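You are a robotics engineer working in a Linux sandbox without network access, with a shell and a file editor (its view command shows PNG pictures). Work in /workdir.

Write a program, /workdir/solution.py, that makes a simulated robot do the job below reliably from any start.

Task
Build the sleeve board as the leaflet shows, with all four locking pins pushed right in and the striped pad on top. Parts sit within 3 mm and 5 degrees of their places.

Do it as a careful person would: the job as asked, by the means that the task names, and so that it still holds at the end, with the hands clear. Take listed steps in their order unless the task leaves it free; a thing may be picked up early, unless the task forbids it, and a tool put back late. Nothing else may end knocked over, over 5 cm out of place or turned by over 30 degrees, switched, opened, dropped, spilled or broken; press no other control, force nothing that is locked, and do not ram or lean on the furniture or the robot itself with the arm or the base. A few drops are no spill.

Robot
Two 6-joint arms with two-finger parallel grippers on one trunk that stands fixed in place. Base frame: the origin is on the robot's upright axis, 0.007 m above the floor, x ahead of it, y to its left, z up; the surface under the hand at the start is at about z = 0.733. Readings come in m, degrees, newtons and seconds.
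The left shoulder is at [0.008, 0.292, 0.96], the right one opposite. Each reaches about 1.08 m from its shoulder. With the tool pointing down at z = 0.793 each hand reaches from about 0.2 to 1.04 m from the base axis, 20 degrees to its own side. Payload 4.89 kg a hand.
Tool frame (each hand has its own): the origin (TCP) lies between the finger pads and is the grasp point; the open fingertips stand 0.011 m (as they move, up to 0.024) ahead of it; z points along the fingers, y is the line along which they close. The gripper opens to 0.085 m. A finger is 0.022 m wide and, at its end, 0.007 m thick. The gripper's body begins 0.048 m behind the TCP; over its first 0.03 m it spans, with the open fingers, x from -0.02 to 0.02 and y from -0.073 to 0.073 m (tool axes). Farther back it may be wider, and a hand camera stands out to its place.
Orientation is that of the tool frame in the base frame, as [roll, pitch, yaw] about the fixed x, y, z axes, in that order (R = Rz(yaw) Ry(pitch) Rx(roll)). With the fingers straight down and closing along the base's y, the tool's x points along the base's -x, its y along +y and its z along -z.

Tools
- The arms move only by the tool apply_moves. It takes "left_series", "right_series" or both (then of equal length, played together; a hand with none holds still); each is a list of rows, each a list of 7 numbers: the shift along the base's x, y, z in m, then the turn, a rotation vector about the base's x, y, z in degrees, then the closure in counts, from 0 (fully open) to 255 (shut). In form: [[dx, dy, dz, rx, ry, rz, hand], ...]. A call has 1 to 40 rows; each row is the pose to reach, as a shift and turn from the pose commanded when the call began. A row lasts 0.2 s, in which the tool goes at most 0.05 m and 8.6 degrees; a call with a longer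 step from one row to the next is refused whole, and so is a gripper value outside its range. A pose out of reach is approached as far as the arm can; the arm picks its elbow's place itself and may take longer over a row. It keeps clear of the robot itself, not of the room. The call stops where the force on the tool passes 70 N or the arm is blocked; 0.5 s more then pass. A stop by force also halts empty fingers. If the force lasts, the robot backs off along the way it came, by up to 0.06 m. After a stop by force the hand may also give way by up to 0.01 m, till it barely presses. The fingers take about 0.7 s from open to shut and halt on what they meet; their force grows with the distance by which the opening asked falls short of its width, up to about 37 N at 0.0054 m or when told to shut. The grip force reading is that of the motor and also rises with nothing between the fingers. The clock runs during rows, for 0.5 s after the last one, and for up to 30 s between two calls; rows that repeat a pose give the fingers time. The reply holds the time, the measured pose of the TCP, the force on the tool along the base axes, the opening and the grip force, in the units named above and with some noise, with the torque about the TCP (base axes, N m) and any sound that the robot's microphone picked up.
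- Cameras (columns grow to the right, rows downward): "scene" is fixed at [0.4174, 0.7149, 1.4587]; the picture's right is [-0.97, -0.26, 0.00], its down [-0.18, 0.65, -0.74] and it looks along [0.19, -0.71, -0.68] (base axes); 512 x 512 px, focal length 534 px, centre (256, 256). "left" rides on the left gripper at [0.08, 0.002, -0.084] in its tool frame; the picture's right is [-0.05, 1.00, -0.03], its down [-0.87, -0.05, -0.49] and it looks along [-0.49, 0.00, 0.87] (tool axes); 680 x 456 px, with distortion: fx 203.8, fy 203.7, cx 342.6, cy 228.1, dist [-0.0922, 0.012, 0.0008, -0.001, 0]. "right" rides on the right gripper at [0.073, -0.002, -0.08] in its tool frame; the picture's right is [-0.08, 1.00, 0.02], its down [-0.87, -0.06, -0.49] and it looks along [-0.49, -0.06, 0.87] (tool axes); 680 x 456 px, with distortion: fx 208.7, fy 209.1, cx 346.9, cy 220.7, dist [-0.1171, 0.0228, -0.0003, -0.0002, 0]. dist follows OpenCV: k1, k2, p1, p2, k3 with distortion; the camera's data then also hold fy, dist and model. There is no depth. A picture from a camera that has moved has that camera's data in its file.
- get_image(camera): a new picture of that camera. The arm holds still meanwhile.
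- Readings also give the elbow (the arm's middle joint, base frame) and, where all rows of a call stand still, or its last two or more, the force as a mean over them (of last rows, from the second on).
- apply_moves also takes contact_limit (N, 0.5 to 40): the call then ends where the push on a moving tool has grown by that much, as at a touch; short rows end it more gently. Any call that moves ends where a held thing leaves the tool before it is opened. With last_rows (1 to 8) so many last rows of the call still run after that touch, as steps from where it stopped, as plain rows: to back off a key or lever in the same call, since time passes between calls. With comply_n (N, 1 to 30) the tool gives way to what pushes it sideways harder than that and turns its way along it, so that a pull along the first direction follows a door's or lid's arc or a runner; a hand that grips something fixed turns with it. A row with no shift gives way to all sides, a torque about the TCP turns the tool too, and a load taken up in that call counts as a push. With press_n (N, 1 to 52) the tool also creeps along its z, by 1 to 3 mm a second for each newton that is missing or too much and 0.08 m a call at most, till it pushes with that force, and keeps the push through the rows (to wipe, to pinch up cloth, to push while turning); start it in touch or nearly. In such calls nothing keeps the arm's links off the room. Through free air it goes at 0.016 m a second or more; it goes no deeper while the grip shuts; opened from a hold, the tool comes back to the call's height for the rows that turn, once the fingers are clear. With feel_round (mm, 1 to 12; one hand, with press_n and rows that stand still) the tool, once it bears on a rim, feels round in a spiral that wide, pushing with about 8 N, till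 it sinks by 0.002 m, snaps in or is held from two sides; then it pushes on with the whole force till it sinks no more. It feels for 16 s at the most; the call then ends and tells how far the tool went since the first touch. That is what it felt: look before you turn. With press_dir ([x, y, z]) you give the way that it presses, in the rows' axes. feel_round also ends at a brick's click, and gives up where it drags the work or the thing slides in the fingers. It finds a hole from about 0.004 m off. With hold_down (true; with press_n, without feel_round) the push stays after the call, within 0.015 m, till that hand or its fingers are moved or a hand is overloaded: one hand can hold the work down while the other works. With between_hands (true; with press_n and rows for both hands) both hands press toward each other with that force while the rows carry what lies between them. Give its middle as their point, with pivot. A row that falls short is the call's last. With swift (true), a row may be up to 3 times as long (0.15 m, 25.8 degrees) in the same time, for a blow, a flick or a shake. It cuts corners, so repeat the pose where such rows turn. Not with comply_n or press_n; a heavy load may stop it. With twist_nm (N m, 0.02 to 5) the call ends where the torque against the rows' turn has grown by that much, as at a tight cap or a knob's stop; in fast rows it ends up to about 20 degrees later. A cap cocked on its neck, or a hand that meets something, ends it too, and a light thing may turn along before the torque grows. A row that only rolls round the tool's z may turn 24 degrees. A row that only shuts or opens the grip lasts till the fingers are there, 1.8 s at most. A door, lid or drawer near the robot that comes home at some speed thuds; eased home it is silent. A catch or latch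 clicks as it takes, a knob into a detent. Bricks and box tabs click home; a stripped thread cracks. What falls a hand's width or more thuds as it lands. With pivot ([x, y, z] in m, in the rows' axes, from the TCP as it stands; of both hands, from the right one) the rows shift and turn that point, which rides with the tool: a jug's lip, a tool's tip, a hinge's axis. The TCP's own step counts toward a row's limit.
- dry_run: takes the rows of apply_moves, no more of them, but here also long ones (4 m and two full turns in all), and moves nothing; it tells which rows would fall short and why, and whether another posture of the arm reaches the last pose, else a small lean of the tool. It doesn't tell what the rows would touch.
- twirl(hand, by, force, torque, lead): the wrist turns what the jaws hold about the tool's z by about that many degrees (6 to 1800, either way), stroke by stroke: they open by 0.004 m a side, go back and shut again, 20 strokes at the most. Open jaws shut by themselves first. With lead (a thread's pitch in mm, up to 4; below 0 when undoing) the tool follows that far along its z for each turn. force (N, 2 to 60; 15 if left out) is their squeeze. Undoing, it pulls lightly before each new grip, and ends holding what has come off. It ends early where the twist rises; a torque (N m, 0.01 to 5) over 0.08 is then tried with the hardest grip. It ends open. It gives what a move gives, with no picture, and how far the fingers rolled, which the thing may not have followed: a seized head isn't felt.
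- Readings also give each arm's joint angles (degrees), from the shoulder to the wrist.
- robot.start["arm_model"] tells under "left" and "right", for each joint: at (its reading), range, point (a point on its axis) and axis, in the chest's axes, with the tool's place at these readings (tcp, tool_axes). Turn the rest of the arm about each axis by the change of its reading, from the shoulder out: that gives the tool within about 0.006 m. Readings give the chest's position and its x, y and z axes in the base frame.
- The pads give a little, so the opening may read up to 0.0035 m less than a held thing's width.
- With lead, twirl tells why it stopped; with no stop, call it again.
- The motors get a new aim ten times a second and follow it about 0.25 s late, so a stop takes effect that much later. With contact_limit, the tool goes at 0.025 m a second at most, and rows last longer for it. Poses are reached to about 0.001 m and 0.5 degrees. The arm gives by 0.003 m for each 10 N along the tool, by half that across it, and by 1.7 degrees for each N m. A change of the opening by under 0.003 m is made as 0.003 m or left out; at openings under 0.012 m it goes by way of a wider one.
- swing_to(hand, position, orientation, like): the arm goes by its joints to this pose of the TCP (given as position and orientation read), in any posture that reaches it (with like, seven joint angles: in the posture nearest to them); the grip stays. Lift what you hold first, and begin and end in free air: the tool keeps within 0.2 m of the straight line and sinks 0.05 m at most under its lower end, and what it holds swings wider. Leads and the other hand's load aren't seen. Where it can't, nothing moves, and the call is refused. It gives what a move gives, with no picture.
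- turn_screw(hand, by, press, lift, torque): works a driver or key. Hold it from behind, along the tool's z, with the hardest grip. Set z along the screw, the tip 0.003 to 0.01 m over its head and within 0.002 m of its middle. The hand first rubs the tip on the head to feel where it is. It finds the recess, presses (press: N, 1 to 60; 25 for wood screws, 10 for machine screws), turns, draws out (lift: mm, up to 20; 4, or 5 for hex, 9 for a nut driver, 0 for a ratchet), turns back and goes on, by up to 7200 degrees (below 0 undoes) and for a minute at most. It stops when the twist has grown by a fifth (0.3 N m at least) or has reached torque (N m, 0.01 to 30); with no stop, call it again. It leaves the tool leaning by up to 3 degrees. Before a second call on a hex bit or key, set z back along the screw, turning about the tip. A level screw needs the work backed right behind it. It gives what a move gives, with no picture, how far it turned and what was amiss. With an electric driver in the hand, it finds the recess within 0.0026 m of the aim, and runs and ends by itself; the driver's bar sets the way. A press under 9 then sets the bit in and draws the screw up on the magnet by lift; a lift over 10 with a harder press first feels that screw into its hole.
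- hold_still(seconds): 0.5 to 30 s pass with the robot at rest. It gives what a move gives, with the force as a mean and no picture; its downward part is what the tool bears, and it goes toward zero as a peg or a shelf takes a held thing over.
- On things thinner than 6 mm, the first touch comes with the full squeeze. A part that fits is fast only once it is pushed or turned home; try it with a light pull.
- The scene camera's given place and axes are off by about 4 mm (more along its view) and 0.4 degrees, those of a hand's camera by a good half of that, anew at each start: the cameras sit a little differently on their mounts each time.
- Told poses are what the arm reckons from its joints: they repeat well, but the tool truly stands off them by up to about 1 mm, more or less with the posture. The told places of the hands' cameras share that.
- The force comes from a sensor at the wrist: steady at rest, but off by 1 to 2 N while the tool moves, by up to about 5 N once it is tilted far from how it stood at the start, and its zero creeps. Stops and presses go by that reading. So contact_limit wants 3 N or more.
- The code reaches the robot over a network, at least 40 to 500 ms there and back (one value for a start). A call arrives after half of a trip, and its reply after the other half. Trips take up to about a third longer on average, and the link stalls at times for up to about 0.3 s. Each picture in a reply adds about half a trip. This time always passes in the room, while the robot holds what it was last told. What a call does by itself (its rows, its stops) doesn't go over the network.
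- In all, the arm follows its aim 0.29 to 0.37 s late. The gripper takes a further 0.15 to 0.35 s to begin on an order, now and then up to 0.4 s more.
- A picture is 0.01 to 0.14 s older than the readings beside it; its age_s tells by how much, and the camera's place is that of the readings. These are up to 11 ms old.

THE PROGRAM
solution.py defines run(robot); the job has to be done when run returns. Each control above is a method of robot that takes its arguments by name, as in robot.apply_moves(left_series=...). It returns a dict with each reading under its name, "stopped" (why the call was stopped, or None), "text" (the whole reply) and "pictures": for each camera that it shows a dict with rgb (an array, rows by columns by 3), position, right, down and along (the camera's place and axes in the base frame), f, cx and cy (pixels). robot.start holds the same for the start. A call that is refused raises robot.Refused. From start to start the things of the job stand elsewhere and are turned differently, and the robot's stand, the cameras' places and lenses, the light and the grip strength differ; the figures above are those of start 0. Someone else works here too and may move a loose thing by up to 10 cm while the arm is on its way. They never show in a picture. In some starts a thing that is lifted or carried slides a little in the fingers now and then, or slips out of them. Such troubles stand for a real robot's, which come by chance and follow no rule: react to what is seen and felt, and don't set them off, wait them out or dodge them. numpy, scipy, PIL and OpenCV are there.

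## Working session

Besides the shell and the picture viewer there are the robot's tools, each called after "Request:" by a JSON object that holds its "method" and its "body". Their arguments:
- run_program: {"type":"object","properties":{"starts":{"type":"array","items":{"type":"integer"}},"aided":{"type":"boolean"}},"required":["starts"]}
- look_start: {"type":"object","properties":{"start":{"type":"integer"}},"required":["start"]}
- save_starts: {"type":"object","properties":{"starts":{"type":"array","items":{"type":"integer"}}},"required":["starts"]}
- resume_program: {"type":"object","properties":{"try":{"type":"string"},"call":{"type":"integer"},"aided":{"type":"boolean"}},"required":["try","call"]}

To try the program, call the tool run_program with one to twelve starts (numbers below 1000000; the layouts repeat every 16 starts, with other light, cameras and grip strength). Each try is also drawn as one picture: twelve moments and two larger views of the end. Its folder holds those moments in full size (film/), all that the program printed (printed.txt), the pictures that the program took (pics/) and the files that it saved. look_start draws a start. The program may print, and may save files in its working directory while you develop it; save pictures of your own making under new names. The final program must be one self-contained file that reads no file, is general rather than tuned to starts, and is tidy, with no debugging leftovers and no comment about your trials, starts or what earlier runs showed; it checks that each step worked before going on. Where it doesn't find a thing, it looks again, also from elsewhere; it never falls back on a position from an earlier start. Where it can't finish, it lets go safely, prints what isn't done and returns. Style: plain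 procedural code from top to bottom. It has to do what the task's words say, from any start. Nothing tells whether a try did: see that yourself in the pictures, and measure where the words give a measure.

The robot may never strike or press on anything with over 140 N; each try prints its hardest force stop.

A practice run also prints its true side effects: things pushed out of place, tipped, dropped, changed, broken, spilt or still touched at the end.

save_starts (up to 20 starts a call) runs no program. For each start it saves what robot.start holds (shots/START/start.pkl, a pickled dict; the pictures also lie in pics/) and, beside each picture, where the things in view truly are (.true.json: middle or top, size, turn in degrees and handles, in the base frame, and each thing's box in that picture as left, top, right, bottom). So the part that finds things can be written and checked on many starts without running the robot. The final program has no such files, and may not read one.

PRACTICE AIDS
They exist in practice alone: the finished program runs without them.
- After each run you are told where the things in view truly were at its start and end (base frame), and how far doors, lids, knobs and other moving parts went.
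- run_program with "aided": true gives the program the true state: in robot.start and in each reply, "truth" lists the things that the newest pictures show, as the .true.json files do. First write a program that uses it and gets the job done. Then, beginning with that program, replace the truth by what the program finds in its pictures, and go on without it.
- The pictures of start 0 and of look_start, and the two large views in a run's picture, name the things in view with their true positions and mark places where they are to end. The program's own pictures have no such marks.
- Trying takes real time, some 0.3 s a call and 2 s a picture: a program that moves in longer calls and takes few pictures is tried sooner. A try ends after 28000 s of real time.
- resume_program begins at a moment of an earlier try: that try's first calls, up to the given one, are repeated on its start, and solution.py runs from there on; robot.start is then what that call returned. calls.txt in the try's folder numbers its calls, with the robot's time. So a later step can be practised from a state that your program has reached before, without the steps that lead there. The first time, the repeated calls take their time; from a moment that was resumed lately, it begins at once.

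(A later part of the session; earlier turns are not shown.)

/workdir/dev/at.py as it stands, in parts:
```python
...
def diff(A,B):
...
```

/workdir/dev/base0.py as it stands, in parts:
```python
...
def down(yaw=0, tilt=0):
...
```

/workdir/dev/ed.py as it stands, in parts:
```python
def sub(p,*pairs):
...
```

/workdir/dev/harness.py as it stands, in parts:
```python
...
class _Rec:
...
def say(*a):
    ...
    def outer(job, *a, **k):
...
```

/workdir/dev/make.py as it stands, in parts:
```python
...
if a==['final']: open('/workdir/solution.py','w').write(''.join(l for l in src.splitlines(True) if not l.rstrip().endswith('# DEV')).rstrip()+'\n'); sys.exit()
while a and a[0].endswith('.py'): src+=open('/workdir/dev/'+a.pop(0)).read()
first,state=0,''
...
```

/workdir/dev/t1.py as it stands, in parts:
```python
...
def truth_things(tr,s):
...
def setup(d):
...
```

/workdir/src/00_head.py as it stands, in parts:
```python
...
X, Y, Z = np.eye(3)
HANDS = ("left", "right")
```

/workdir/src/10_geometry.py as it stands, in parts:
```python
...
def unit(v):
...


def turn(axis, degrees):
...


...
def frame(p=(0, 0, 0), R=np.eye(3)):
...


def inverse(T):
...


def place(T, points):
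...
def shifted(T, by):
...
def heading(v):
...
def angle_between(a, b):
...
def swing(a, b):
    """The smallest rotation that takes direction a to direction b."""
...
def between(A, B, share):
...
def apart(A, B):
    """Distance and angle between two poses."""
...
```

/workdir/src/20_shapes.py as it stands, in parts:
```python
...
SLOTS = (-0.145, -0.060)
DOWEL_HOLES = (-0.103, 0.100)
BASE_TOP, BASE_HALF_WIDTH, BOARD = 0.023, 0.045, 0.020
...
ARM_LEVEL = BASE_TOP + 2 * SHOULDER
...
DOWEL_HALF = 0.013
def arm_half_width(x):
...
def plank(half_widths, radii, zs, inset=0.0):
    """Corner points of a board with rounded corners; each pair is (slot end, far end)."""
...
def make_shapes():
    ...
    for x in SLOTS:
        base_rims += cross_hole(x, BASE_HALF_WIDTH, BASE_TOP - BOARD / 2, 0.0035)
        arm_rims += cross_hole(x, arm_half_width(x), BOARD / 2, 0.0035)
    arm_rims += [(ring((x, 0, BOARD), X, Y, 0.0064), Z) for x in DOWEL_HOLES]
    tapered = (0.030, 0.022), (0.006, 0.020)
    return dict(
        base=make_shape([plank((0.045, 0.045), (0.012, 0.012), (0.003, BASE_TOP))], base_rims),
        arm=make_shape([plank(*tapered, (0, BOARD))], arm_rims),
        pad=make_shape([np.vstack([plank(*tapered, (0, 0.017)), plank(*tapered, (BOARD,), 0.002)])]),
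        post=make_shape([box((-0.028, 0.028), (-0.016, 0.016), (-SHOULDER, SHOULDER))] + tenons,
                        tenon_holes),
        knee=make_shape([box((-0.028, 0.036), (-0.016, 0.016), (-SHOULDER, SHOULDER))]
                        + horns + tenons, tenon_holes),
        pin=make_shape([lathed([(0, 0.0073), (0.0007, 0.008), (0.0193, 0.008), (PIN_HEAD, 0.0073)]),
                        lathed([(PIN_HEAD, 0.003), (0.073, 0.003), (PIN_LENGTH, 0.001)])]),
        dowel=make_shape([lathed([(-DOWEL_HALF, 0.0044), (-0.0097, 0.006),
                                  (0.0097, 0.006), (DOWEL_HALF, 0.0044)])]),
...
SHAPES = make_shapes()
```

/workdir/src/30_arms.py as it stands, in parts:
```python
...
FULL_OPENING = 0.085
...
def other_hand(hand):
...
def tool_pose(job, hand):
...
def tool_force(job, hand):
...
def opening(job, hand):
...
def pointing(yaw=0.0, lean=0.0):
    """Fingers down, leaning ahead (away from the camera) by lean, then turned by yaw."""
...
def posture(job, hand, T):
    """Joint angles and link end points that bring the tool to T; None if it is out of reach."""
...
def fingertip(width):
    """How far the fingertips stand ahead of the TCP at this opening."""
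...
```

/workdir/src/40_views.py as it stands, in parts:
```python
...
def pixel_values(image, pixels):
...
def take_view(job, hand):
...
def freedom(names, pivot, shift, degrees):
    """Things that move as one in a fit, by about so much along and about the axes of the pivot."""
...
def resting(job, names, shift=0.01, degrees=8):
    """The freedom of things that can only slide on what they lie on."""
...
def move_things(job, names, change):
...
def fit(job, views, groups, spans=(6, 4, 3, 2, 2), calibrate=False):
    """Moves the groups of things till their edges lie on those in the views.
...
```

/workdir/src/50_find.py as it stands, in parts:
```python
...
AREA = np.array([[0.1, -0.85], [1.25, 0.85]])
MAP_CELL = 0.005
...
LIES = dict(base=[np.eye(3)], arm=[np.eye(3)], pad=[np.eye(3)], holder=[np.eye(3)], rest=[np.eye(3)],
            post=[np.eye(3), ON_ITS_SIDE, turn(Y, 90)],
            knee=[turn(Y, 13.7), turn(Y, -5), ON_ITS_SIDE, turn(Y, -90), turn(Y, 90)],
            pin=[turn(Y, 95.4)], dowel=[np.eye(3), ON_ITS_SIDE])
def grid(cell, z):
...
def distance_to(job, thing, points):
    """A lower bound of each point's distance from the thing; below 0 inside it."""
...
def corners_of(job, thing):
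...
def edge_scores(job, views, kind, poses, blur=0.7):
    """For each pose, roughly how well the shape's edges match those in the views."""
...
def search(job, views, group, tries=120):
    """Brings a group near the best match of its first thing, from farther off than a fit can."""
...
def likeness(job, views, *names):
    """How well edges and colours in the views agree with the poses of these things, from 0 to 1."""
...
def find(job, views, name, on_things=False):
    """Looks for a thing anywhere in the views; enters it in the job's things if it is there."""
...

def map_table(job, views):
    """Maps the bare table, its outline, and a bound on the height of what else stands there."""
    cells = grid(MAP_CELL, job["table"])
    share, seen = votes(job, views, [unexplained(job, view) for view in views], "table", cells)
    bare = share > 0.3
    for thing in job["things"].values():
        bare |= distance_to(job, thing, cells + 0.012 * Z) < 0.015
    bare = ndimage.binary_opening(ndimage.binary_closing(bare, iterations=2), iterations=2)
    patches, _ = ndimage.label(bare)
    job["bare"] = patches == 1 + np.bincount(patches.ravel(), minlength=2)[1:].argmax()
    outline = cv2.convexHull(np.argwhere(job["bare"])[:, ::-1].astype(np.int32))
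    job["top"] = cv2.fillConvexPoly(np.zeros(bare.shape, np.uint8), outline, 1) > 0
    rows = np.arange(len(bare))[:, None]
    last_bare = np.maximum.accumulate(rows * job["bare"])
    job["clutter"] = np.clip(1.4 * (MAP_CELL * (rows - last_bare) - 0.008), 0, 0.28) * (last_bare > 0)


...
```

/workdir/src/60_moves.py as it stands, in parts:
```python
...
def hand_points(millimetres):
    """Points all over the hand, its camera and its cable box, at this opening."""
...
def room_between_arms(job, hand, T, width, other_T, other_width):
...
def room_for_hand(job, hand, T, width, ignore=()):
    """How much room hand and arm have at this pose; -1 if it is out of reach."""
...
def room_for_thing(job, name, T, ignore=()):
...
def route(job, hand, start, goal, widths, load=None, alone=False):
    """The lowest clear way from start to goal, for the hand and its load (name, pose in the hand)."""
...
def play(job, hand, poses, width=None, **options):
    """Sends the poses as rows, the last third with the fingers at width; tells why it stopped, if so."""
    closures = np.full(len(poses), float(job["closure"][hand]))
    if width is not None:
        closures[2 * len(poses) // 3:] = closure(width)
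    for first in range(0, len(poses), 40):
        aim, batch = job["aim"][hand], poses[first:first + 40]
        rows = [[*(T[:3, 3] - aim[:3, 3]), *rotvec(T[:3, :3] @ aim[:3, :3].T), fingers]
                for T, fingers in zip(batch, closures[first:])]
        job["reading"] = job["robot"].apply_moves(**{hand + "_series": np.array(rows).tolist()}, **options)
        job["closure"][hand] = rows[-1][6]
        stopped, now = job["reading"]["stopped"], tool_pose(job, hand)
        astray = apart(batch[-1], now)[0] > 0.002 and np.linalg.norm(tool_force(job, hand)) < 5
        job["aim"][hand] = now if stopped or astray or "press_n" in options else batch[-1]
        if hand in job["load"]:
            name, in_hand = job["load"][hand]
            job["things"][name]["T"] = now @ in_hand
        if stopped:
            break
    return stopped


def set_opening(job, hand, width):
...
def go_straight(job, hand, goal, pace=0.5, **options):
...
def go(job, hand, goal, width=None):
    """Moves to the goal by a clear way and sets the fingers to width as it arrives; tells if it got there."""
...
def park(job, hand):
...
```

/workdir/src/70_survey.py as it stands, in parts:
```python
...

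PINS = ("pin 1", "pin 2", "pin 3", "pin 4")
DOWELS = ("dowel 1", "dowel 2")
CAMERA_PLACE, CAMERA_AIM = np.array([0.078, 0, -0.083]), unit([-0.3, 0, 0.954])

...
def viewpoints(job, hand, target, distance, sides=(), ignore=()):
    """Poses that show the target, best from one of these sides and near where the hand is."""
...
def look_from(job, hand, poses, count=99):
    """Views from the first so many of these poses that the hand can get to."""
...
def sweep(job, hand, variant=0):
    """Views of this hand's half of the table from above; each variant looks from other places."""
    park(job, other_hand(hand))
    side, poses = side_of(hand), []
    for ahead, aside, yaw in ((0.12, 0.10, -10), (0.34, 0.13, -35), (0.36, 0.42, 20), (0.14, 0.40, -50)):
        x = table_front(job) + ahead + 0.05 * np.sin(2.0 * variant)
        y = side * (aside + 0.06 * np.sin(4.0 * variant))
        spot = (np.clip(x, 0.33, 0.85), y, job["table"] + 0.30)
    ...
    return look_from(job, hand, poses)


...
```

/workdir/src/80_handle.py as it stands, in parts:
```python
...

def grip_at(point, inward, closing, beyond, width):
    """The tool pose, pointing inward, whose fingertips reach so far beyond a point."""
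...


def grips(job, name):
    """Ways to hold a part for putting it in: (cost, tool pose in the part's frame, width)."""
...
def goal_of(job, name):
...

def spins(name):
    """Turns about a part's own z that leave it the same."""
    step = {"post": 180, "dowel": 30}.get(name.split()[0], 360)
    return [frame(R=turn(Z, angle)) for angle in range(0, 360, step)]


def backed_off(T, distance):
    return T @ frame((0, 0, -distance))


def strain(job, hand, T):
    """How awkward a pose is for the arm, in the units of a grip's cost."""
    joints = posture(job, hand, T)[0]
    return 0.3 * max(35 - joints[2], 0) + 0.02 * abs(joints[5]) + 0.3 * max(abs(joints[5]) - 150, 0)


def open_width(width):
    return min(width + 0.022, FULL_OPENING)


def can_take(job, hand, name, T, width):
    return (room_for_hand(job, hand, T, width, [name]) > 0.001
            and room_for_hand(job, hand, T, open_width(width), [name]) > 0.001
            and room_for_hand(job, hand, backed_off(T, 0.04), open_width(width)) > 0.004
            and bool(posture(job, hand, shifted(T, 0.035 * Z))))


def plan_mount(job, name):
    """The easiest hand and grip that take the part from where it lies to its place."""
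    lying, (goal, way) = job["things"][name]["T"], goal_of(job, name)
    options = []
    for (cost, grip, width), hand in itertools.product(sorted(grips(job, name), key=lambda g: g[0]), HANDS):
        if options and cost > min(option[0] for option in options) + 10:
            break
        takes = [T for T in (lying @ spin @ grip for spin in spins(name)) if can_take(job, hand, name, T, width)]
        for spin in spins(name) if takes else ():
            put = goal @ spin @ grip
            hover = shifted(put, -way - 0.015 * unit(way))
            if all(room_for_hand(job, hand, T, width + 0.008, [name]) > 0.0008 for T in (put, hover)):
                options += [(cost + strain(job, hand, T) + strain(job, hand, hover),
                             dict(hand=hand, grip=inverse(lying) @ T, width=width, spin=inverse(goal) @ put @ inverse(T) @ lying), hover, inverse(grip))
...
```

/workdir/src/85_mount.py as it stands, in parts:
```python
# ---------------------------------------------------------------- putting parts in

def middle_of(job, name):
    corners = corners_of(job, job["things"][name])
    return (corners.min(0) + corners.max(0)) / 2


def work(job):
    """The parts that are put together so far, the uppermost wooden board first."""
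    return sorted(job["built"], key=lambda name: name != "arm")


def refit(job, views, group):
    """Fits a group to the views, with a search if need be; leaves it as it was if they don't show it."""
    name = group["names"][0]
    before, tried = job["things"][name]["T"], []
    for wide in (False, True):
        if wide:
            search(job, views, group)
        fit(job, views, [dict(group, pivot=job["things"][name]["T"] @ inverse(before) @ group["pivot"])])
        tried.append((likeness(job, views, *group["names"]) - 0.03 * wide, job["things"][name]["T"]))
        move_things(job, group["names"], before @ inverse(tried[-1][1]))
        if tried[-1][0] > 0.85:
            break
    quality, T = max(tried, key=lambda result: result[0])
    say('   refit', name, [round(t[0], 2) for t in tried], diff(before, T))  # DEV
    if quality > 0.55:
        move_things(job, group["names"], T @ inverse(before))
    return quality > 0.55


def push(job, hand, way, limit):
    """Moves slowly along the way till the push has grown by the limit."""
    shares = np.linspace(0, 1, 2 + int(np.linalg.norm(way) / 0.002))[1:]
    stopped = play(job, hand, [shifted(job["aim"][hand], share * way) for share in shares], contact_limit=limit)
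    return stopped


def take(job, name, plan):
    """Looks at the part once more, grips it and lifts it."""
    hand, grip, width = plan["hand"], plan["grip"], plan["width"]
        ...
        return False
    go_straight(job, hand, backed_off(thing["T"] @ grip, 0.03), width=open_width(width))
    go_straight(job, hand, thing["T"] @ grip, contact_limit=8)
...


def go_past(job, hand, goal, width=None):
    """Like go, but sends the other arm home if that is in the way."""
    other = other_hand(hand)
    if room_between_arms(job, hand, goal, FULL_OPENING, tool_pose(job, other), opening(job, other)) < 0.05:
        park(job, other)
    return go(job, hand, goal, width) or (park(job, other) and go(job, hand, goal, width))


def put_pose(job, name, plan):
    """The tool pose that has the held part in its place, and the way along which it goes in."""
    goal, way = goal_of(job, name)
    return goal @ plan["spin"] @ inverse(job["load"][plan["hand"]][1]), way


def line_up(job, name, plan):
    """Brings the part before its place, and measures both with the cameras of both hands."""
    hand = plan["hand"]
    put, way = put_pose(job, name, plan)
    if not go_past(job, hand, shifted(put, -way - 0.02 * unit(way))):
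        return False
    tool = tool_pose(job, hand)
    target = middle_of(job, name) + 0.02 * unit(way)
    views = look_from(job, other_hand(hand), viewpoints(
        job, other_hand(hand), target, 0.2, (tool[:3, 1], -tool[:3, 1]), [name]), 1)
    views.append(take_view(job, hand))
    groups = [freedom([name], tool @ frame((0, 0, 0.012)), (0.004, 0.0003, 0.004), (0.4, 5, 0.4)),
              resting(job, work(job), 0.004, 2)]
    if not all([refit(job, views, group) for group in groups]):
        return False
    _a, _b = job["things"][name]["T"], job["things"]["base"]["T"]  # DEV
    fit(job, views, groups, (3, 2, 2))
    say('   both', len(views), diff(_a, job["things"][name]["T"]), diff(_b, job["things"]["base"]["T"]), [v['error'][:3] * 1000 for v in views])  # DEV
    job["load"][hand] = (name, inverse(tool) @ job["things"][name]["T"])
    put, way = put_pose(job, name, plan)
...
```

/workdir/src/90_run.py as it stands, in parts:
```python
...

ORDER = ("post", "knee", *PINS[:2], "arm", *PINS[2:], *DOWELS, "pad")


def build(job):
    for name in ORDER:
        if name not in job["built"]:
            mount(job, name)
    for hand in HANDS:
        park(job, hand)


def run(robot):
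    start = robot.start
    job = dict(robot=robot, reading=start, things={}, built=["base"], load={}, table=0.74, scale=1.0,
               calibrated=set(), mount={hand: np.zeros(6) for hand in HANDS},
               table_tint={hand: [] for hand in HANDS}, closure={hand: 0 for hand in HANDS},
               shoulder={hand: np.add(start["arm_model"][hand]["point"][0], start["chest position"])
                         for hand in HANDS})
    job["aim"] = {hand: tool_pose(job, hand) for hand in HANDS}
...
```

View /workdir/v/a.png

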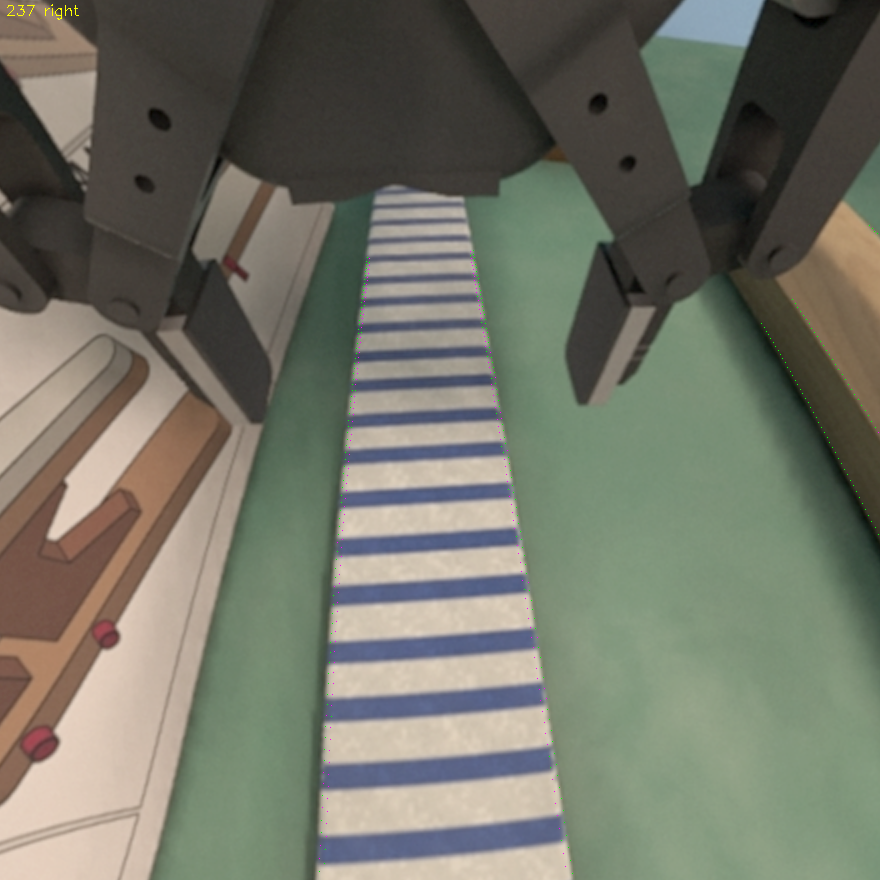

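```bash
cd /workdir && export OPENBLAS_NUM_THREADS=1
python3 - <<'E'
import sys; sys.path.insert(0,'/workdir/dev')
from ed import *
sub('00','''HANDS = ("left", "right")
''','''HANDS = ("left", "right")
PINS = ("pin 1", "pin 2", "pin 3", "pin 4")
DOWELS = ("dowel 1", "dowel 2")
ORDER = ("post", "knee", *PINS[:2], "arm", *PINS[2:], *DOWELS, "pad")


class Setback(Exception):
    """A step didn't work; the text tells how."""

''')
sub('70','''PINS = ("pin 1", "pin 2", "pin 3", "pin 4")
DOWELS = ("dowel 1", "dowel 2")
''','')
sub('90','''ORDER = ("post", "knee", *PINS[:2], "arm", *PINS[2:], *DOWELS, "pad")


''','')
sub('20','plank(*tapered, (0, 0.017)), plank(*tapered, (BOARD,), 0.002)','plank(*tapered, (0, 0.0185)), plank(*tapered, (BOARD,), 0.0015)')
sub('60','''            job["things"][name]["T"] = now @ in_hand
''','''            job["things"][name]["T"] = now @ in_hand
            if opening(job, hand) < 0.003 or "left the tool" in (stopped or ""):
                del job["load"][hand]
                job["lost"][name] = job["things"].pop(name)["T"][:3, 3]
                raise Setback(f"{name} slipped out of the fingers")
''')
put('''
def go_past(job, hand, goal, width=None):
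    """Like go, but sends the other arm home if that is in the way."""
    other = other_hand(hand)
    if room_between_arms(job, hand, goal, FULL_OPENING, tool_pose(job, other), opening(job, other)) < 0.05:
        park(job, other)
    if not (go(job, hand, goal, width) or (park(job, other) and go(job, hand, goal, width))):
        raise Setback(f"the {hand} hand found no way")


def push(job, hand, way, limit):
    """Moves slowly along the way till the push has grown by the limit; tells whether it has."""
    shares = np.linspace(0, 1, 2 + int(np.linalg.norm(way) / 0.002))[1:]
    return bool(play(job, hand, [shifted(job["aim"][hand], share * way) for share in shares], contact_limit=limit))


def press(job, hand, direction, force, rows, **options):
    play(job, hand, [job["aim"][hand]] * rows, press_n=force, press_dir=unit(direction).tolist(), **options)


def ease_off(job, hand):
    """Backs off till the tool hardly presses."""
    for _ in range(4):
        force = tool_force(job, hand)
        if np.linalg.norm(force) > 6:
            go_straight(job, hand, shifted(job["aim"][hand], force * (0.00015, 0.00015, 0.0004)))
            job["aim"][hand] = tool_pose(job, hand)


def straight_down(job, hand):
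    """The direction in which to press so that the arm, as it gives, pushes straight down."""
    return -Z - 0.11 * unit((tool_pose(job, hand)[:3, 3] - job["shoulder"][hand]) * (1, 1, 0))
'''.replace('def go_past','def go_past_').replace('def push(','def push_('),'park')
sub('60','def go_past_','def go_past','def push_(','def push(')
sub('50','''    bare = share > 0.3
''','''    bare = (share > 0.3) | job["bare"]
''')
open('/workdir/src/85_mount.py','w').write('''# ---------------------------------------------------------------- putting parts in

def take(job, name, plan):
    """Looks at the part once more, grips it and lifts it."""
    hand, grip, width = plan["hand"], plan["grip"], plan["width"]
    thing = job["things"][name]
    go_past(job, hand, backed_off(thing["T"] @ grip, 0.045), plan["view width"])
    flat = frame(middle_of(job, name), turn(Z, heading(thing["T"][:, 0])))
    sliding = freedom([name], flat, (0.0002 if name == "pad" else 0.005, 0.005, 0), (0, 0, 4))
    if not refit(job, [take_view(job, hand)], sliding):
        job["lost"][name] = job["things"].pop(name)["T"][:3, 3]
        raise Setback(f"{name} isn't where it was")
    go_straight(job, hand, backed_off(thing["T"] @ grip, 0.03), width=open_width(width))
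    if not go_straight(job, hand, thing["T"] @ grip, contact_limit=8):
        set_opening(job, hand, 0)
    say('   width', width, opening(job, hand), tool_force(job, hand))  # DEV
    if abs(opening(job, hand) - width + 0.0005) > 0.004:
        job["lost"][name] = job["things"].pop(name)["T"][:3, 3]
        let_go(job, hand)
        raise Setback(f"the fingers missed {name}")
    job["load"][hand] = (name, inverse(grip))
    go_straight(job, hand, shifted(job["aim"][hand], 0.03 * Z))


def put_pose(job, name, plan):
    """The tool pose that has the held part where the plan puts it, and the way along which it goes in."""
    goal, way = (plan["spot"], -0.001 * Z) if "spot" in plan else goal_of(job, name)
    return goal @ plan["spin"] @ inverse(job["load"][plan["hand"]][1]), way


def line_up(job, name, plan):
    """Brings the part before its place, and measures both with the cameras of both hands."""
    hand, other = plan["hand"], other_hand(plan["hand"])
    for _ in range(3):
        put, way = put_pose(job, name, plan)
        go_past(job, hand, shifted(put, -way - 0.02 * unit(way)))
        tool = tool_pose(job, hand)
        sides = tool[:3, 1], -tool[:3, 1]
        target = middle_of(job, name) + 0.02 * unit(way)
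        views = look_from(job, other, viewpoints(job, other, target, 0.2, sides, [name]), 1)
        views.append(take_view(job, hand))
        in_pads = freedom([name], tool @ frame((0, 0, 0.012)), (0.004, 0.0003, 0.004), (0.4, 6, 0.4))
        expected = job["things"][name]["T"]
        if not refit(job, views, in_pads):
            raise Setback(f"{name} doesn't lie in the fingers as it should")
        if name in PINS and apart(expected, job["things"][name]["T"])[1] < 3:
            job["things"][name]["T"] = between(expected, job["things"][name]["T"], 0.5)
        job["load"][hand] = (name, inverse(tool) @ job["things"][name]["T"])
        if "spot" not in plan and not refit(job, views, resting(job, work(job), 0.004, 2)):
            look_for_work(job)
        before, (put, way) = put, put_pose(job, name, plan)
        _check(job, name, 'base')  # DEV
        if room_for_hand(job, hand, shifted(put, -0.5 * way * (name in TIGHT)), opening(job, hand), [name]) < -0.002:
            raise Setback(f"{name} has slid too far in the fingers")
        if apart(before, put)[0] < 0.008 and apart(before, put)[1] < 4:
            break
    if go_straight(job, hand, shifted(put, -way - 0.004 * unit(way)), contact_limit=8):
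        raise Setback(f"{name} met something before its place")


def bear_on(job, hand, spots, force, other_poses=()):
    """Presses shut fingertips down on the handiest of these spots of the work: (cost, x, height)."""
    options = []
    for (cost, x, z), yaw, lean in itertools.product(spots, range(0, 360, 15), range(-45, 46, 15)):
        R = pointing(yaw, lean)
        spot = place(job["things"]["base"]["T"], np.array([x, 0, z]) * job["scale"])
        T = frame(spot - R @ (0.011 * np.sign(lean), 0, fingertip(0)), R)
        if posture(job, hand, T):
            options.append((cost + strain(job, hand, T) + 0.05 * apart(T, tool_pose(job, hand))[1], T))
    poses = (T for _, T in sorted(options, key=lambda option: option[0])
             if all(room_between_arms(job, hand, T, 0, pose, 0.03) > 0.025 for pose in other_poses)
             and room_for_hand(job, hand, shifted(T, 0.025 * Z), 0) > 0.01)
    for T in itertools.islice(poses, 8):
        if go(job, hand, shifted(T, 0.03 * Z), 0):
            go_straight(job, hand, shifted(T, 0.003 * Z), contact_limit=5)
            press(job, hand, straight_down(job, hand), force, 6 if other_poses else 12, hold_down=bool(other_poses))
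            say('   bear', tool_force(job, hand), diff(T, tool_pose(job, hand)))  # DEV
            if tool_force(job, hand)[2] > 0.4 * force:
                return tool_pose(job, hand)[2, 3] - T[2, 3]
            break
    raise Setback(f"the {hand} hand couldn't bear on the work")


def lift_off(job, hand):
    ease_off(job, hand)
    go_straight(job, hand, shifted(job["aim"][hand], 0.03 * Z))


def push_home(job, name, plan):
    """Pushes the part in, feeling round for the hole where it meets a rim; tells if it is in."""
    hand = plan["hand"]
    put, way = put_pose(job, name, plan)
    inward, depth = unit(way), np.linalg.norm(way)

    def left():
        R = job['things']['base']['T'][:3, :3]  # DEV
        if job.get('_n') != len(REC.log): say('   at', (tool_pose(job, hand) - put)[:3, 3] @ R * 1000, 'F', tool_force(job, hand) @ R, list(REC.log[-1][1])[1:], (job['reading']['stopped'] or '').split('): ')[-1][:40])  # DEV
        job['_n'] = len(REC.log)  # DEV
        return (put - tool_pose(job, hand))[:3, 3] @ inward

    push(job, hand, (left() + 0.009) * inward, 9)
    if name in TIGHT:
        press(job, hand, straight_down(job, hand), 28, 8)
        ease_off(job, hand)
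    for reach in (3, 6):
        if left() > depth - (0.006 if name in PINS else 0.003):
            press(job, hand, inward, 28 if name in TIGHT else 10, 2, feel_round=reach)
            ease_off(job, hand)
    if name in TIGHT or left() > depth - 0.003:
        return left() < depth - 0.003
    for limit in (11, 15, 22):
        if left() > 0.003:
            push(job, hand, (left() + 0.012) * inward, limit)
    return left() < 0.005


def let_go(job, hand):
    job["load"].pop(hand, None)
    width = min(opening(job, hand) + 0.014, FULL_OPENING)
    set_opening(job, hand, width)
    go_straight(job, hand, backed_off(job["aim"][hand], 0.045), width=max(width, 0.045))


def set_down(job, name, plan):
    """Lowers the held part on to the table and lets go of it."""
    if not push(job, plan["hand"], -0.035 * Z, 4):
        raise Setback(f"{name} didn't reach the table")
    job["things"][name]["T"] = plan["spot"]
    let_go(job, plan["hand"])


def put_in(job, name, plan):
    """Puts the held part into its place and lets go of it."""
    hand, other = plan["hand"], other_hand(plan["hand"])
    for _ in range(3):
        line_up(job, name, plan)
        put, way = put_pose(job, name, plan)
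        if name in PINS:
            hold_work(job, other, name, [tool_pose(job, hand), put])
        went_in = push_home(job, name, plan)
        if went_in:
            job["things"][name]["T"] = goal_of(job, name)[0]
            job["built"].append(name)
            let_go(job, hand)
        else:
            out = ((put - tool_pose(job, hand))[:3, 3] - way) @ unit(way) - 0.015
            push(job, hand, out * unit(way), 35)
        if name in PINS:
            lift_off(job, other)
        if went_in:
            return
    raise Setback(f"{name} didn't go in")


def hold_work(job, hand, pin, other_poses):
    """Holds the work down near this pin's post, clear of the other hand's poses."""
    top = ARM_LEVEL + BOARD
    spots = [(SLOTS[0], top), (SLOTS[1], top), (-0.01, top if "arm" in job["built"] else ARM_LEVEL)]
    bear_on(job, hand, [(150 * abs(x - SLOTS[PINS.index(pin) % 2]), x, z + BOARD * ("pad" in job["built"]))
                        for x, z in spots], 45, other_poses)


def standing_out(job, views, name):
    """How far a part that was put in stands out of its place; None if the views don't show it there."""
    thing = job["things"][name]
    if not refit(job, views, resting(job, work(job), 0.003, 1)):
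        return None
    goal, way = goal_of(job, name)
    poses = [shifted(goal, -out * unit(way)) for out in np.arange(0, np.linalg.norm(way), 0.001)]
    scores = edge_scores(job, views, thing["kind"], poses, 1.5)
    results = []
    for thing["T"] in (goal, poses[scores.argmax()]):
        fit(job, views, [freedom([name], frame(R=swing(Z + 0.001 * X, way)), (0, 0, 0.003), 0),
                         resting(job, [other for other in work(job) if other != name], 0.002, 1)], (4, 3, 2))
        results.append((likeness(job, views, name) - 0.1 * len(results), (goal - thing["T"])[:3, 3] @ unit(way)))
    thing["T"] = goal_of(job, name)[0]
    quality, out = max(results)
    say('   out', name, np.array(results) * (100, 1000)); _check(job, name)  # DEV
    return out if quality > 0.5 else None


def press_home(job, hand, name):
    """Presses a dowel or the pad right down with the fingertips; tells how far it still stands out."""
    top = ARM_LEVEL + BOARD + (BOARD if name == "pad" else DOWEL_HALF)
    for _ in range(3):
        heights = []
        for x in DOWEL_HOLES if name == "pad" else [DOWEL_HOLES[DOWELS.index(name)]]:
            park(job, other_hand(hand))
            heights.append(bear_on(job, hand, [(0, x, top)], 50))
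            lift_off(job, hand)
        if max(heights) < 0.0012:
            break
    return max(heights)


def free_hands(job):
    """After a setback: stops pressing, and lays down what a hand still holds."""
    for hand in HANDS:
        if np.linalg.norm(tool_force(job, hand)) > 12:
            lift_off(job, hand)
    for hand, (name, in_hand) in list(job["load"].items()):
        held = [(0, hand, inverse(in_hand), opening(job, hand))]
        plan = next(moves_to_table(job, name, held, LIES[job["things"][name]["kind"]]), None)
        if plan:
            go_past(job, hand, shifted(put_pose(job, name, plan)[0], 0.06 * Z))
        push(job, hand, -0.3 * Z, 4)
        let_go(job, hand)
        job["lost"][name] = job["things"].pop(name)["T"][:3, 3]


def mount(job, name):
    """One try at a part: puts it in, or else lays it so that the next try can. Tells if it is in."""
    free_hands(job)
    if name not in job["things"]:
        look_for(job, name)
    plan = plan_mount(job, name) or plan_move(job, name)
    if not plan:
        raise Setback(f"no hand can take {name}")
    say('  plan', plan['hand'], plan['grip'][:3, 2], 'spot' in plan and plan['spot'][:3, 3] * 1000); _check(job, name)  # DEV
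    take(job, name, plan)
    if "spot" in plan:
        line_up(job, name, plan)
        set_down(job, name, plan)
        return False
    put_in(job, name, plan)
    if name in TIGHT:
        press_home(job, plan["hand"], name)
    standing_out(job, [take_view(job, hand) for hand in HANDS], name)
    return True


''')
put('''
def middle_of(job, name):
    corners = corners_of(job, job["things"][name])
    return (corners.min(0) + corners.max(0)) / 2


def work(job):
    """The parts that are put together so far, the uppermost wooden board first."""
    return sorted(job["built"], key=lambda name: name != "arm")
''','corners_of')
put('''
def refit(job, views, group):
    """Fits a group to the views, with a search if need be; leaves it as it was if they don't show it."""
    thing = job["things"][group["names"][0]]
    before, tried = thing["T"], []
    for wide in (False, True):
        if wide:
            search(job, views, group)
        fit(job, views, [dict(group, pivot=thing["T"] @ inverse(before) @ group["pivot"])])
        tried.append((likeness(job, views, *group["names"]) - 0.05 * wide, thing["T"]))
        move_things(job, group["names"], before @ inverse(thing["T"]))
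        if tried[-1][0] > 0.85:
            break
    quality, T = max(tried, key=lambda result: result[0])
    say('   refit', group['names'][0], len(views), [round(t[0], 2) for t in tried], diff(before, T))  # DEV
    if quality > 0.55:
        move_things(job, group["names"], T @ inverse(before))
    return quality > 0.55
''','likeness')
put('''
def free_hands_of(job):
    return [hand for hand in HANDS if hand not in job["load"]]


def views_round(job, spot):
    """Views of a spot on the table from three sides."""
    spot = np.r_[spot[:2], job["table"] + 0.02]
    hand = min(free_hands_of(job), key=lambda hand: np.linalg.norm(job["shoulder"][hand] - spot))
    if other_hand(hand) not in job["load"]:
        park(job, other_hand(hand))
    views = []
    for yaw in (70, 180, 290):
        poses = viewpoints(job, hand, spot, 0.27, [turn(Z, yaw) @ (X + 1.5 * Z)], list(job["things"]))
        views += look_from(job, hand, (T for T in poses if T[2, 3] > job["table"] + 0.17), 1)
    return views


def more_views(job, spot):
    """Ever wider sets of views: round the spot, if there is one, then all over the table."""
    views = []
    if spot is not None:
        views += views_round(job, spot)
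        yield views
    for variant in range(3):
        yield views + [view for hand in free_hands_of(job) for view in sweep(job, hand, variant)]


def look_for(job, name):
    """Finds a part anew."""
    for views in more_views(job, job["lost"].get(name)):
        if find(job, views, name) or find(job, views, name, on_things=True):
            _check(job, name)  # DEV
            return map_table(job, views)
    raise Setback(f"{name} is nowhere to be seen")


def look_for_work(job):
    """Finds the base board anew, with all that is built on it."""
    built = {name: job["things"][name] for name in job["built"]}
    for views in more_views(job, built["base"]["T"][:3, 3]):
        for name in built:
            del job["things"][name]
        found = find(job, views, "base") and job["things"]["base"]["T"]
        job["things"].update(built)
        for yaw in (0, 180) if found is not False else ():
            move_things(job, built, found @ frame(R=turn(Z, yaw)) @ inverse(built["base"]["T"]))
            if refit(job, views, resting(job, work(job))) and likeness(job, views, *built) > 0.7:
                return
    raise Setback("the base board is nowhere to be seen")
''','survey')
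sub('70','''    park(job, other_hand(hand))
    side, poses''','''    if other_hand(hand) not in job["load"]:
        park(job, other_hand(hand))
    side, poses''','''    map_table(job, views)
    return True''','''    job["bare"] = False
    map_table(job, views)
    return True''')
sub('80','''def grip_at(''','''TIGHT = (*DOWELS, "pad")
BOARD_PINCHES = [((x, 0, BOARD / 2), closing, width) for x in (-0.008, -0.04, 0.025, -0.07, 0.055)
                 for closing, width in ((Y, 2 * arm_half_width(x)), (Z, BOARD))]
# Where the fingers can pinch each kind of part: the point, the closing direction and the width.
PINCHES = dict(
    post=[((0, 0, z), closing, width) for z in (0.01, 0.03) for closing, width in ((Y, 0.032), (X, 0.056))],
    knee=[((0.008, 0, 0.03), Y, 0.032), ((-0.01, 0, 0), Y, 0.032), ((0.05, 0, 0.03), Y, 0.032),
          ((0, 0, 0.053), X, 0.040), ((0, 0, 0.057), X, 0.040), ((0.004, 0, 0), X, 0.064)],
    arm=BOARD_PINCHES, pad=BOARD_PINCHES,
    pin=[((0, 0, 0.009), Y, 0.016), ((0, 0, 0.04), Y, 0.006)],
    dowel=[((0, 0, 0.004), Y, 0.012), ((0, 0, 0), Z, 0.026)])


def grip_at(''')
put('''
def spins(name):
    """Turns that leave a part the same, those about its own z first."""
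    kind = name.split()[0]
    about_z = range(0, 360, {"post": 180, "dowel": 30, "pin": 30}.get(kind, 360))
    over = (0, 180) if kind in ("post", "knee", "dowel") else (0,)
    return [frame(R=turn(Z, angle) @ turn(X, flip)) for flip in over for angle in about_z]


def strain(job, hand, T):
    """How awkward a pose is for the arm, in the units of a grip's cost."""
    joints = posture(job, hand, T)[0]
    return (0.3 * max(35 - joints[2], 0) + 0.02 * abs(joints[5]) + 0.3 * max(abs(joints[5]) - 150, 0)
            + 0.3 * angle_between(T[:3, 2], -Z))


def can_take(job, hand, name, T, width):
    return (T[2, 2] < -0.3 and room_for_hand(job, hand, T, width, [name]) > 0.001
            and room_for_hand(job, hand, T, open_width(width), [name]) > 0.001
            and room_for_hand(job, hand, backed_off(T, 0.02), open_width(width), [name]) > 0.001
            and room_for_hand(job, hand, backed_off(T, 0.045), view_width(width), [name]) > 0.004
            and bool(posture(job, hand, shifted(T, 0.035 * Z))))


def plan_mount(job, name):
    """The easiest hand and grip that take the part from where it lies to its place."""
    lying, (goal, way) = job["things"][name]["T"], goal_of(job, name)
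    options = []
    for (cost, grip, width), hand in itertools.product(sorted(grips(job, name), key=lambda g: g[0]), HANDS):
        if options and cost > min(option[0] for option in options) + 5:
            break
        takes = [T for T in (lying @ spin @ grip for spin in spins(name)) if can_take(job, hand, name, T, width)]
        for put in [goal @ spin @ grip for spin in spins(name)] if takes else ():
            hover = shifted(put, -way - 0.02 * unit(way))
            if put[2, 2] < -0.3 and all(room_for_hand(job, hand, T, width + 0.008, [name]) > 0.0008
                                        for T in (put, hover, between(put, hover, 0.5), backed_off(put, 0.045))):
                options += [(cost + strain(job, hand, T) + strain(job, hand, hover), hover,
                             dict(hand=hand, grip=inverse(lying) @ T, width=width,
                                  spin=inverse(goal) @ put @ inverse(T) @ lying)) for T in takes]
    for _, hover, plan in sorted(options, key=lambda option: option[0])[:12]:
        if can_carry(job, name, plan, hover):
            return plan
    return None


def can_carry(job, name, plan, goal):
    start = job["things"][name]["T"] @ plan["grip"]
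    start = start if plan["hand"] in job["load"] else shifted(start, 0.03 * Z)
    return route(job, plan["hand"], start, goal, [plan["width"]] * 2, (name, inverse(plan["grip"])), alone=True)


def pinches(job, name):
    """All ways in which a hand can pick the part up as it lies: (cost, hand, grip, width)."""
    thing, found = job["things"][name], []
    weight_at = np.mean([piece.mean(0) for piece in SHAPES[thing["kind"]]["pieces"]], 0)
    for (point, closing, width), angle in itertools.product(PINCHES[thing["kind"]], range(0, 360, 15)):
        inward = turn(closing, angle) @ np.roll(closing, 1)
        for spin, flip, hand in itertools.product(spins(name), (1, -1), HANDS):
            for beyond in (0.012, 0.007, 0.003, 0) if (thing["T"] @ spin)[2, :3] @ inward < -0.45 else ():
                gap = width * job["scale"]
                grip = spin @ grip_at(np.multiply(point, job["scale"]), inward, flip * closing, beyond, gap)
                fingers = place(thing["T"] @ grip, hand_points(round(1000 * gap) + 4))
                if distance_to(job, thing, fingers).min() > 0.0008 and can_take(job, hand, name, thing["T"] @ grip, gap):
                    found.append((300 * np.linalg.norm(point - weight_at) - 1000 * beyond, hand, grip, gap))
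                    break
    return found


def free_spots(job, name):
    """Spots of bare table with a cost that is low far from other things, the edge and the pins' way."""
    cells = grid(MAP_CELL, job["table"] + 0.012)
    free = job["bare"] & (job["clutter"] == 0)
    for other, thing in job["things"].items():
        if other != name:
            free &= distance_to(job, thing, cells) > 0.005
    x, y, _ = place(inverse(job["things"]["base"]["T"]), cells).transpose(2, 0, 1)
    free &= (abs(x + 0.1) > 0.12) | (abs(y + 0.09) > 0.12)
    return cells, MAP_CELL * ndimage.distance_transform_edt(free)


def moves_to_table(job, name, holds, lies):
    """Plans that lay the part on a free spot in one of these lies, the easiest first."""
    thing = job["things"][name]
    cells, room = free_spots(job, name)
    corners = SHAPES[thing["kind"]]["corners"] * job["scale"]
    options = []
    for lie, spin, yaw in itertools.product(lies, spins(name), range(0, 360, 15)):
        R = turn(Z, yaw) @ lie @ spin[:3, :3]
        low, high = (corners @ R.T).min(0), (corners @ R.T).max(0)
        lying = frame(np.r_[-(low + high)[:2] / 2, job["table"] - low[2]], R)
        options += [(cost + 0.01 * (angle_between((lying @ grip)[:3, 2], -Z) ** 2
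                                    + angle_between((thing["T"] @ grip)[:3, 2], -Z) ** 2)
                     + 0.05 * apart(lying, thing["T"])[1], lying, hand, grip, width)
                    for cost, hand, grip, width in holds if (lying @ grip)[2, 2] < -0.45]
    options = sorted(options, key=lambda option: option[0])[:300]
    spots = [(30 * np.linalg.norm(spot - middle_of(job, name)) - 200 * min(free, 0.11), spot * (1, 1, 0))
             for spot, free in zip(cells[::6, ::6].reshape(-1, 3), room[::6, ::6].ravel()) if free > 0.04]
    costs = np.add.outer([option[0] for option in options], [spot[0] for spot in spots])
    for i, j in zip(*np.unravel_index(np.argsort(costs, None)[:8000], costs.shape)):
        (_, lying, hand, grip, width), spot = options[i], shifted(options[i][1], spots[j][1])
        margins = pixel_values(room, (place(spot, corners)[:, 1::-1] - AREA[0, ::-1]) / MAP_CELL)
        plan = dict(hand=hand, grip=grip, width=width, spin=np.eye(4), spot=spot)
        if (margins.min() > 0.015 and can_take(job, hand, name, spot @ grip, width)
                and room_for_thing(job, name, spot) > 0.015 and can_carry(job, name, plan, shifted(spot @ grip, 0.02 * Z))):
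            yield plan


def plan_move(job, name):
    """A plan that lays the part so that it can be put in from there; failing that, a step toward it."""
    thing, holds = job["things"][name], pinches(job, name)
    lying, lies = thing["T"], LIES[thing["kind"]]
    for plan in itertools.islice(moves_to_table(job, name, holds, lies[:1]), 40):
        thing["T"] = plan["spot"]
        fine = plan_mount(job, name)
        thing["T"] = lying
        if fine:
            return plan
    return next(moves_to_table(job, name, holds, lies), None)
''')
put('''
def view_width(width):
    return min(width + 0.04, FULL_OPENING)
''','open_width')
sub('85','plan["view width"]','view_width(width)')
put('''
def build(job):
    for name in ORDER:
        for _ in range(6):
            try:
                if name in job["built"] or mount(job, name):
                    break
            except Setback as setback:
                print(setback)
                say('SETBACK', setback)  # DEV
        else:
            break
    for hand in HANDS:
        park(job, hand)
''')
sub('90','calibrated=set(),','lost={}, bare=False, calibrated=set(),')
E
cat >> dev/harness.py <<'E'
_KIND = {'base': 'base board', 'arm': 'arm board', 'pad': 'striped pad', 'post': 'straight post', 'knee': 'knee post', 'pin': 'locking pin', 'dowel': 'dowel', 'holder': 'post holder', 'rest': 'pin rest'}
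def _check(job, *names):
    out = []
    for n in names:
        th = job['things'][n]; c = SHAPES[th['kind']]['corners']; mid = (c.min(0) + c.max(0)) / 2 - Z * .0015 * (n == 'base'); m = place(th['T'], mid * job['scale'])
        ts = [t for t in REC.truth or () if t['name'] == _KIND[th['kind']]]
        if ts:
            t = min(ts, key=lambda t: np.linalg.norm(m - t['centre'])); e = (m - t['centre']) * 1000
            if abs(e).max() > 1.6: out += [n, e, t['yaw'], t['tilt']]
    if out: say('   ERR', *out)
E
cat > dev/t6.py <<'E'
from at import *
import time
t1.say=lambda *a:None
for s in sys.argv[1:]:
    job,views,tr=setup(f'runs/006_start{s}'); job.update(bare=False,load={},built=['base'],lost={})
    b=[t for t in tr if t['name']=='base board'][0]; job['scale']=s0=b['size'][0]/.38; job['table']=b['foot_top_z'][0]
    job['things']={(k[:-1]+' '+str(int(k[-1])+1) if k[-1].isdigit() else k):v for k,v in truth_things(tr,s0).items()}
    for n in PINS:
        if n in job['things']: T=job['things'][n]['T']; job['things'][n]['T']=frame(T[:3,3],turn(Z,heading(T[:,2]))@turn(Y,90))
    map_table(job,views); out=[]
    for n in ORDER:
        if n not in job['things']: out.append(n+':?'); continue
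        t0=time.time(); p=plan_mount(job,n); tag=''
        if not p:
            q=plan_move(job,n); tag='NONE'
            if q: tag='move %s %s %d %d>'%(q['hand'][0],q['spot'][:2,3],angle_between((job['things'][n]['T']@q['grip'])[:3,2],-Z),angle_between((q['spot']@q['grip'])[:3,2],-Z)); job['things'][n]['T']=q['spot']; p=plan_mount(job,n)
        out.append(f"{n}:{tag}{p and p['hand'][0]+'%d'%angle_between((job['things'][n]['T']@p['grip'])[:3,2],-Z)}/{time.time()-t0:.0f}s")
        job['things'][n]['T']=goal_of(job,n)[0]; job['built'].append(n)
    print(s,*out)
E
python3 dev/t6.py 0 2 3 4 5 7 8 9
```

```text
0 post:l0/0s knee:r12/0s pin 1:r15/0s pin 2:r15/0s arm:l0/0s pin 3:r15/0s pin 4:r15/0s dowel 1:l0/2s dowel 2:l0/1s pad:r0/0s
2 post:l0/0s knee:move l [0.78 0.59] 44 46>l13/1s pin 1:NONENone/12s pin 2:r15/0s arm:r0/0s pin 3:move r [ 0.78 -0.55] 29 5>r9/7s pin 4:NONENone/8s dowel 1:r0/1s dowel 2:r0/1s pad:l34/0s
3 post:l0/0s knee:move l [0.56 0.5 ] 29 60>l13/1s pin 1:move r [ 0.81 -0.29] 14 9>None/18s pin 2:NONENone/11s arm:l24/1s pin 3:NONENone/13s pin 4:NONENone/9s dowel 1:r14/2s dowel 2:r4/1s pad:l0/0s
4 post:l0/0s knee:l12/1s pin 1:l15/0s pin 2:l15/0s arm:l0/0s pin 3:r4/0s pin 4:r4/0s dowel 1:r4/1s dowel 2:r0/1s pad:move l [ 0.94 -0.04] 45 45>r29/1s
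5 post:r0/0s knee:move l [0.68 0.42] 29 60>l13/1s pin 1:NONENone/10s pin 2:NONENone/10s arm:l0/0s pin 3:NONENone/8s pin 4:NONENone/8s dowel 1:r0/2s dowel 2:r0/1s pad:l0/0s
7 post:l0/0s knee:l12/1s pin 1:r14/1s pin 2:r14/0s arm:l0/0s pin 3:r14/0s pin 4:r14/0s dowel 1:r0/2s dowel 2:l0/1s pad:l0/0s
8 post:l0/0s knee:l12/0s pin 1:r14/1s pin 2:move r [ 0.81 -0.41] 0 5>None/14s arm:r0/0s pin 3:r9/0s pin 4:r9/0s dowel 1:r0/1s dowel 2:l0/2s pad:r0/0s
9 post:r0/0s knee:l4/0s pin 1:r15/0s pin 2:r15/0s arm:l0/0s pin 3:r4/0s pin 4:r4/0s dowel 1:r0/1s dowel 2:r0/2s pad:l0/0s
```

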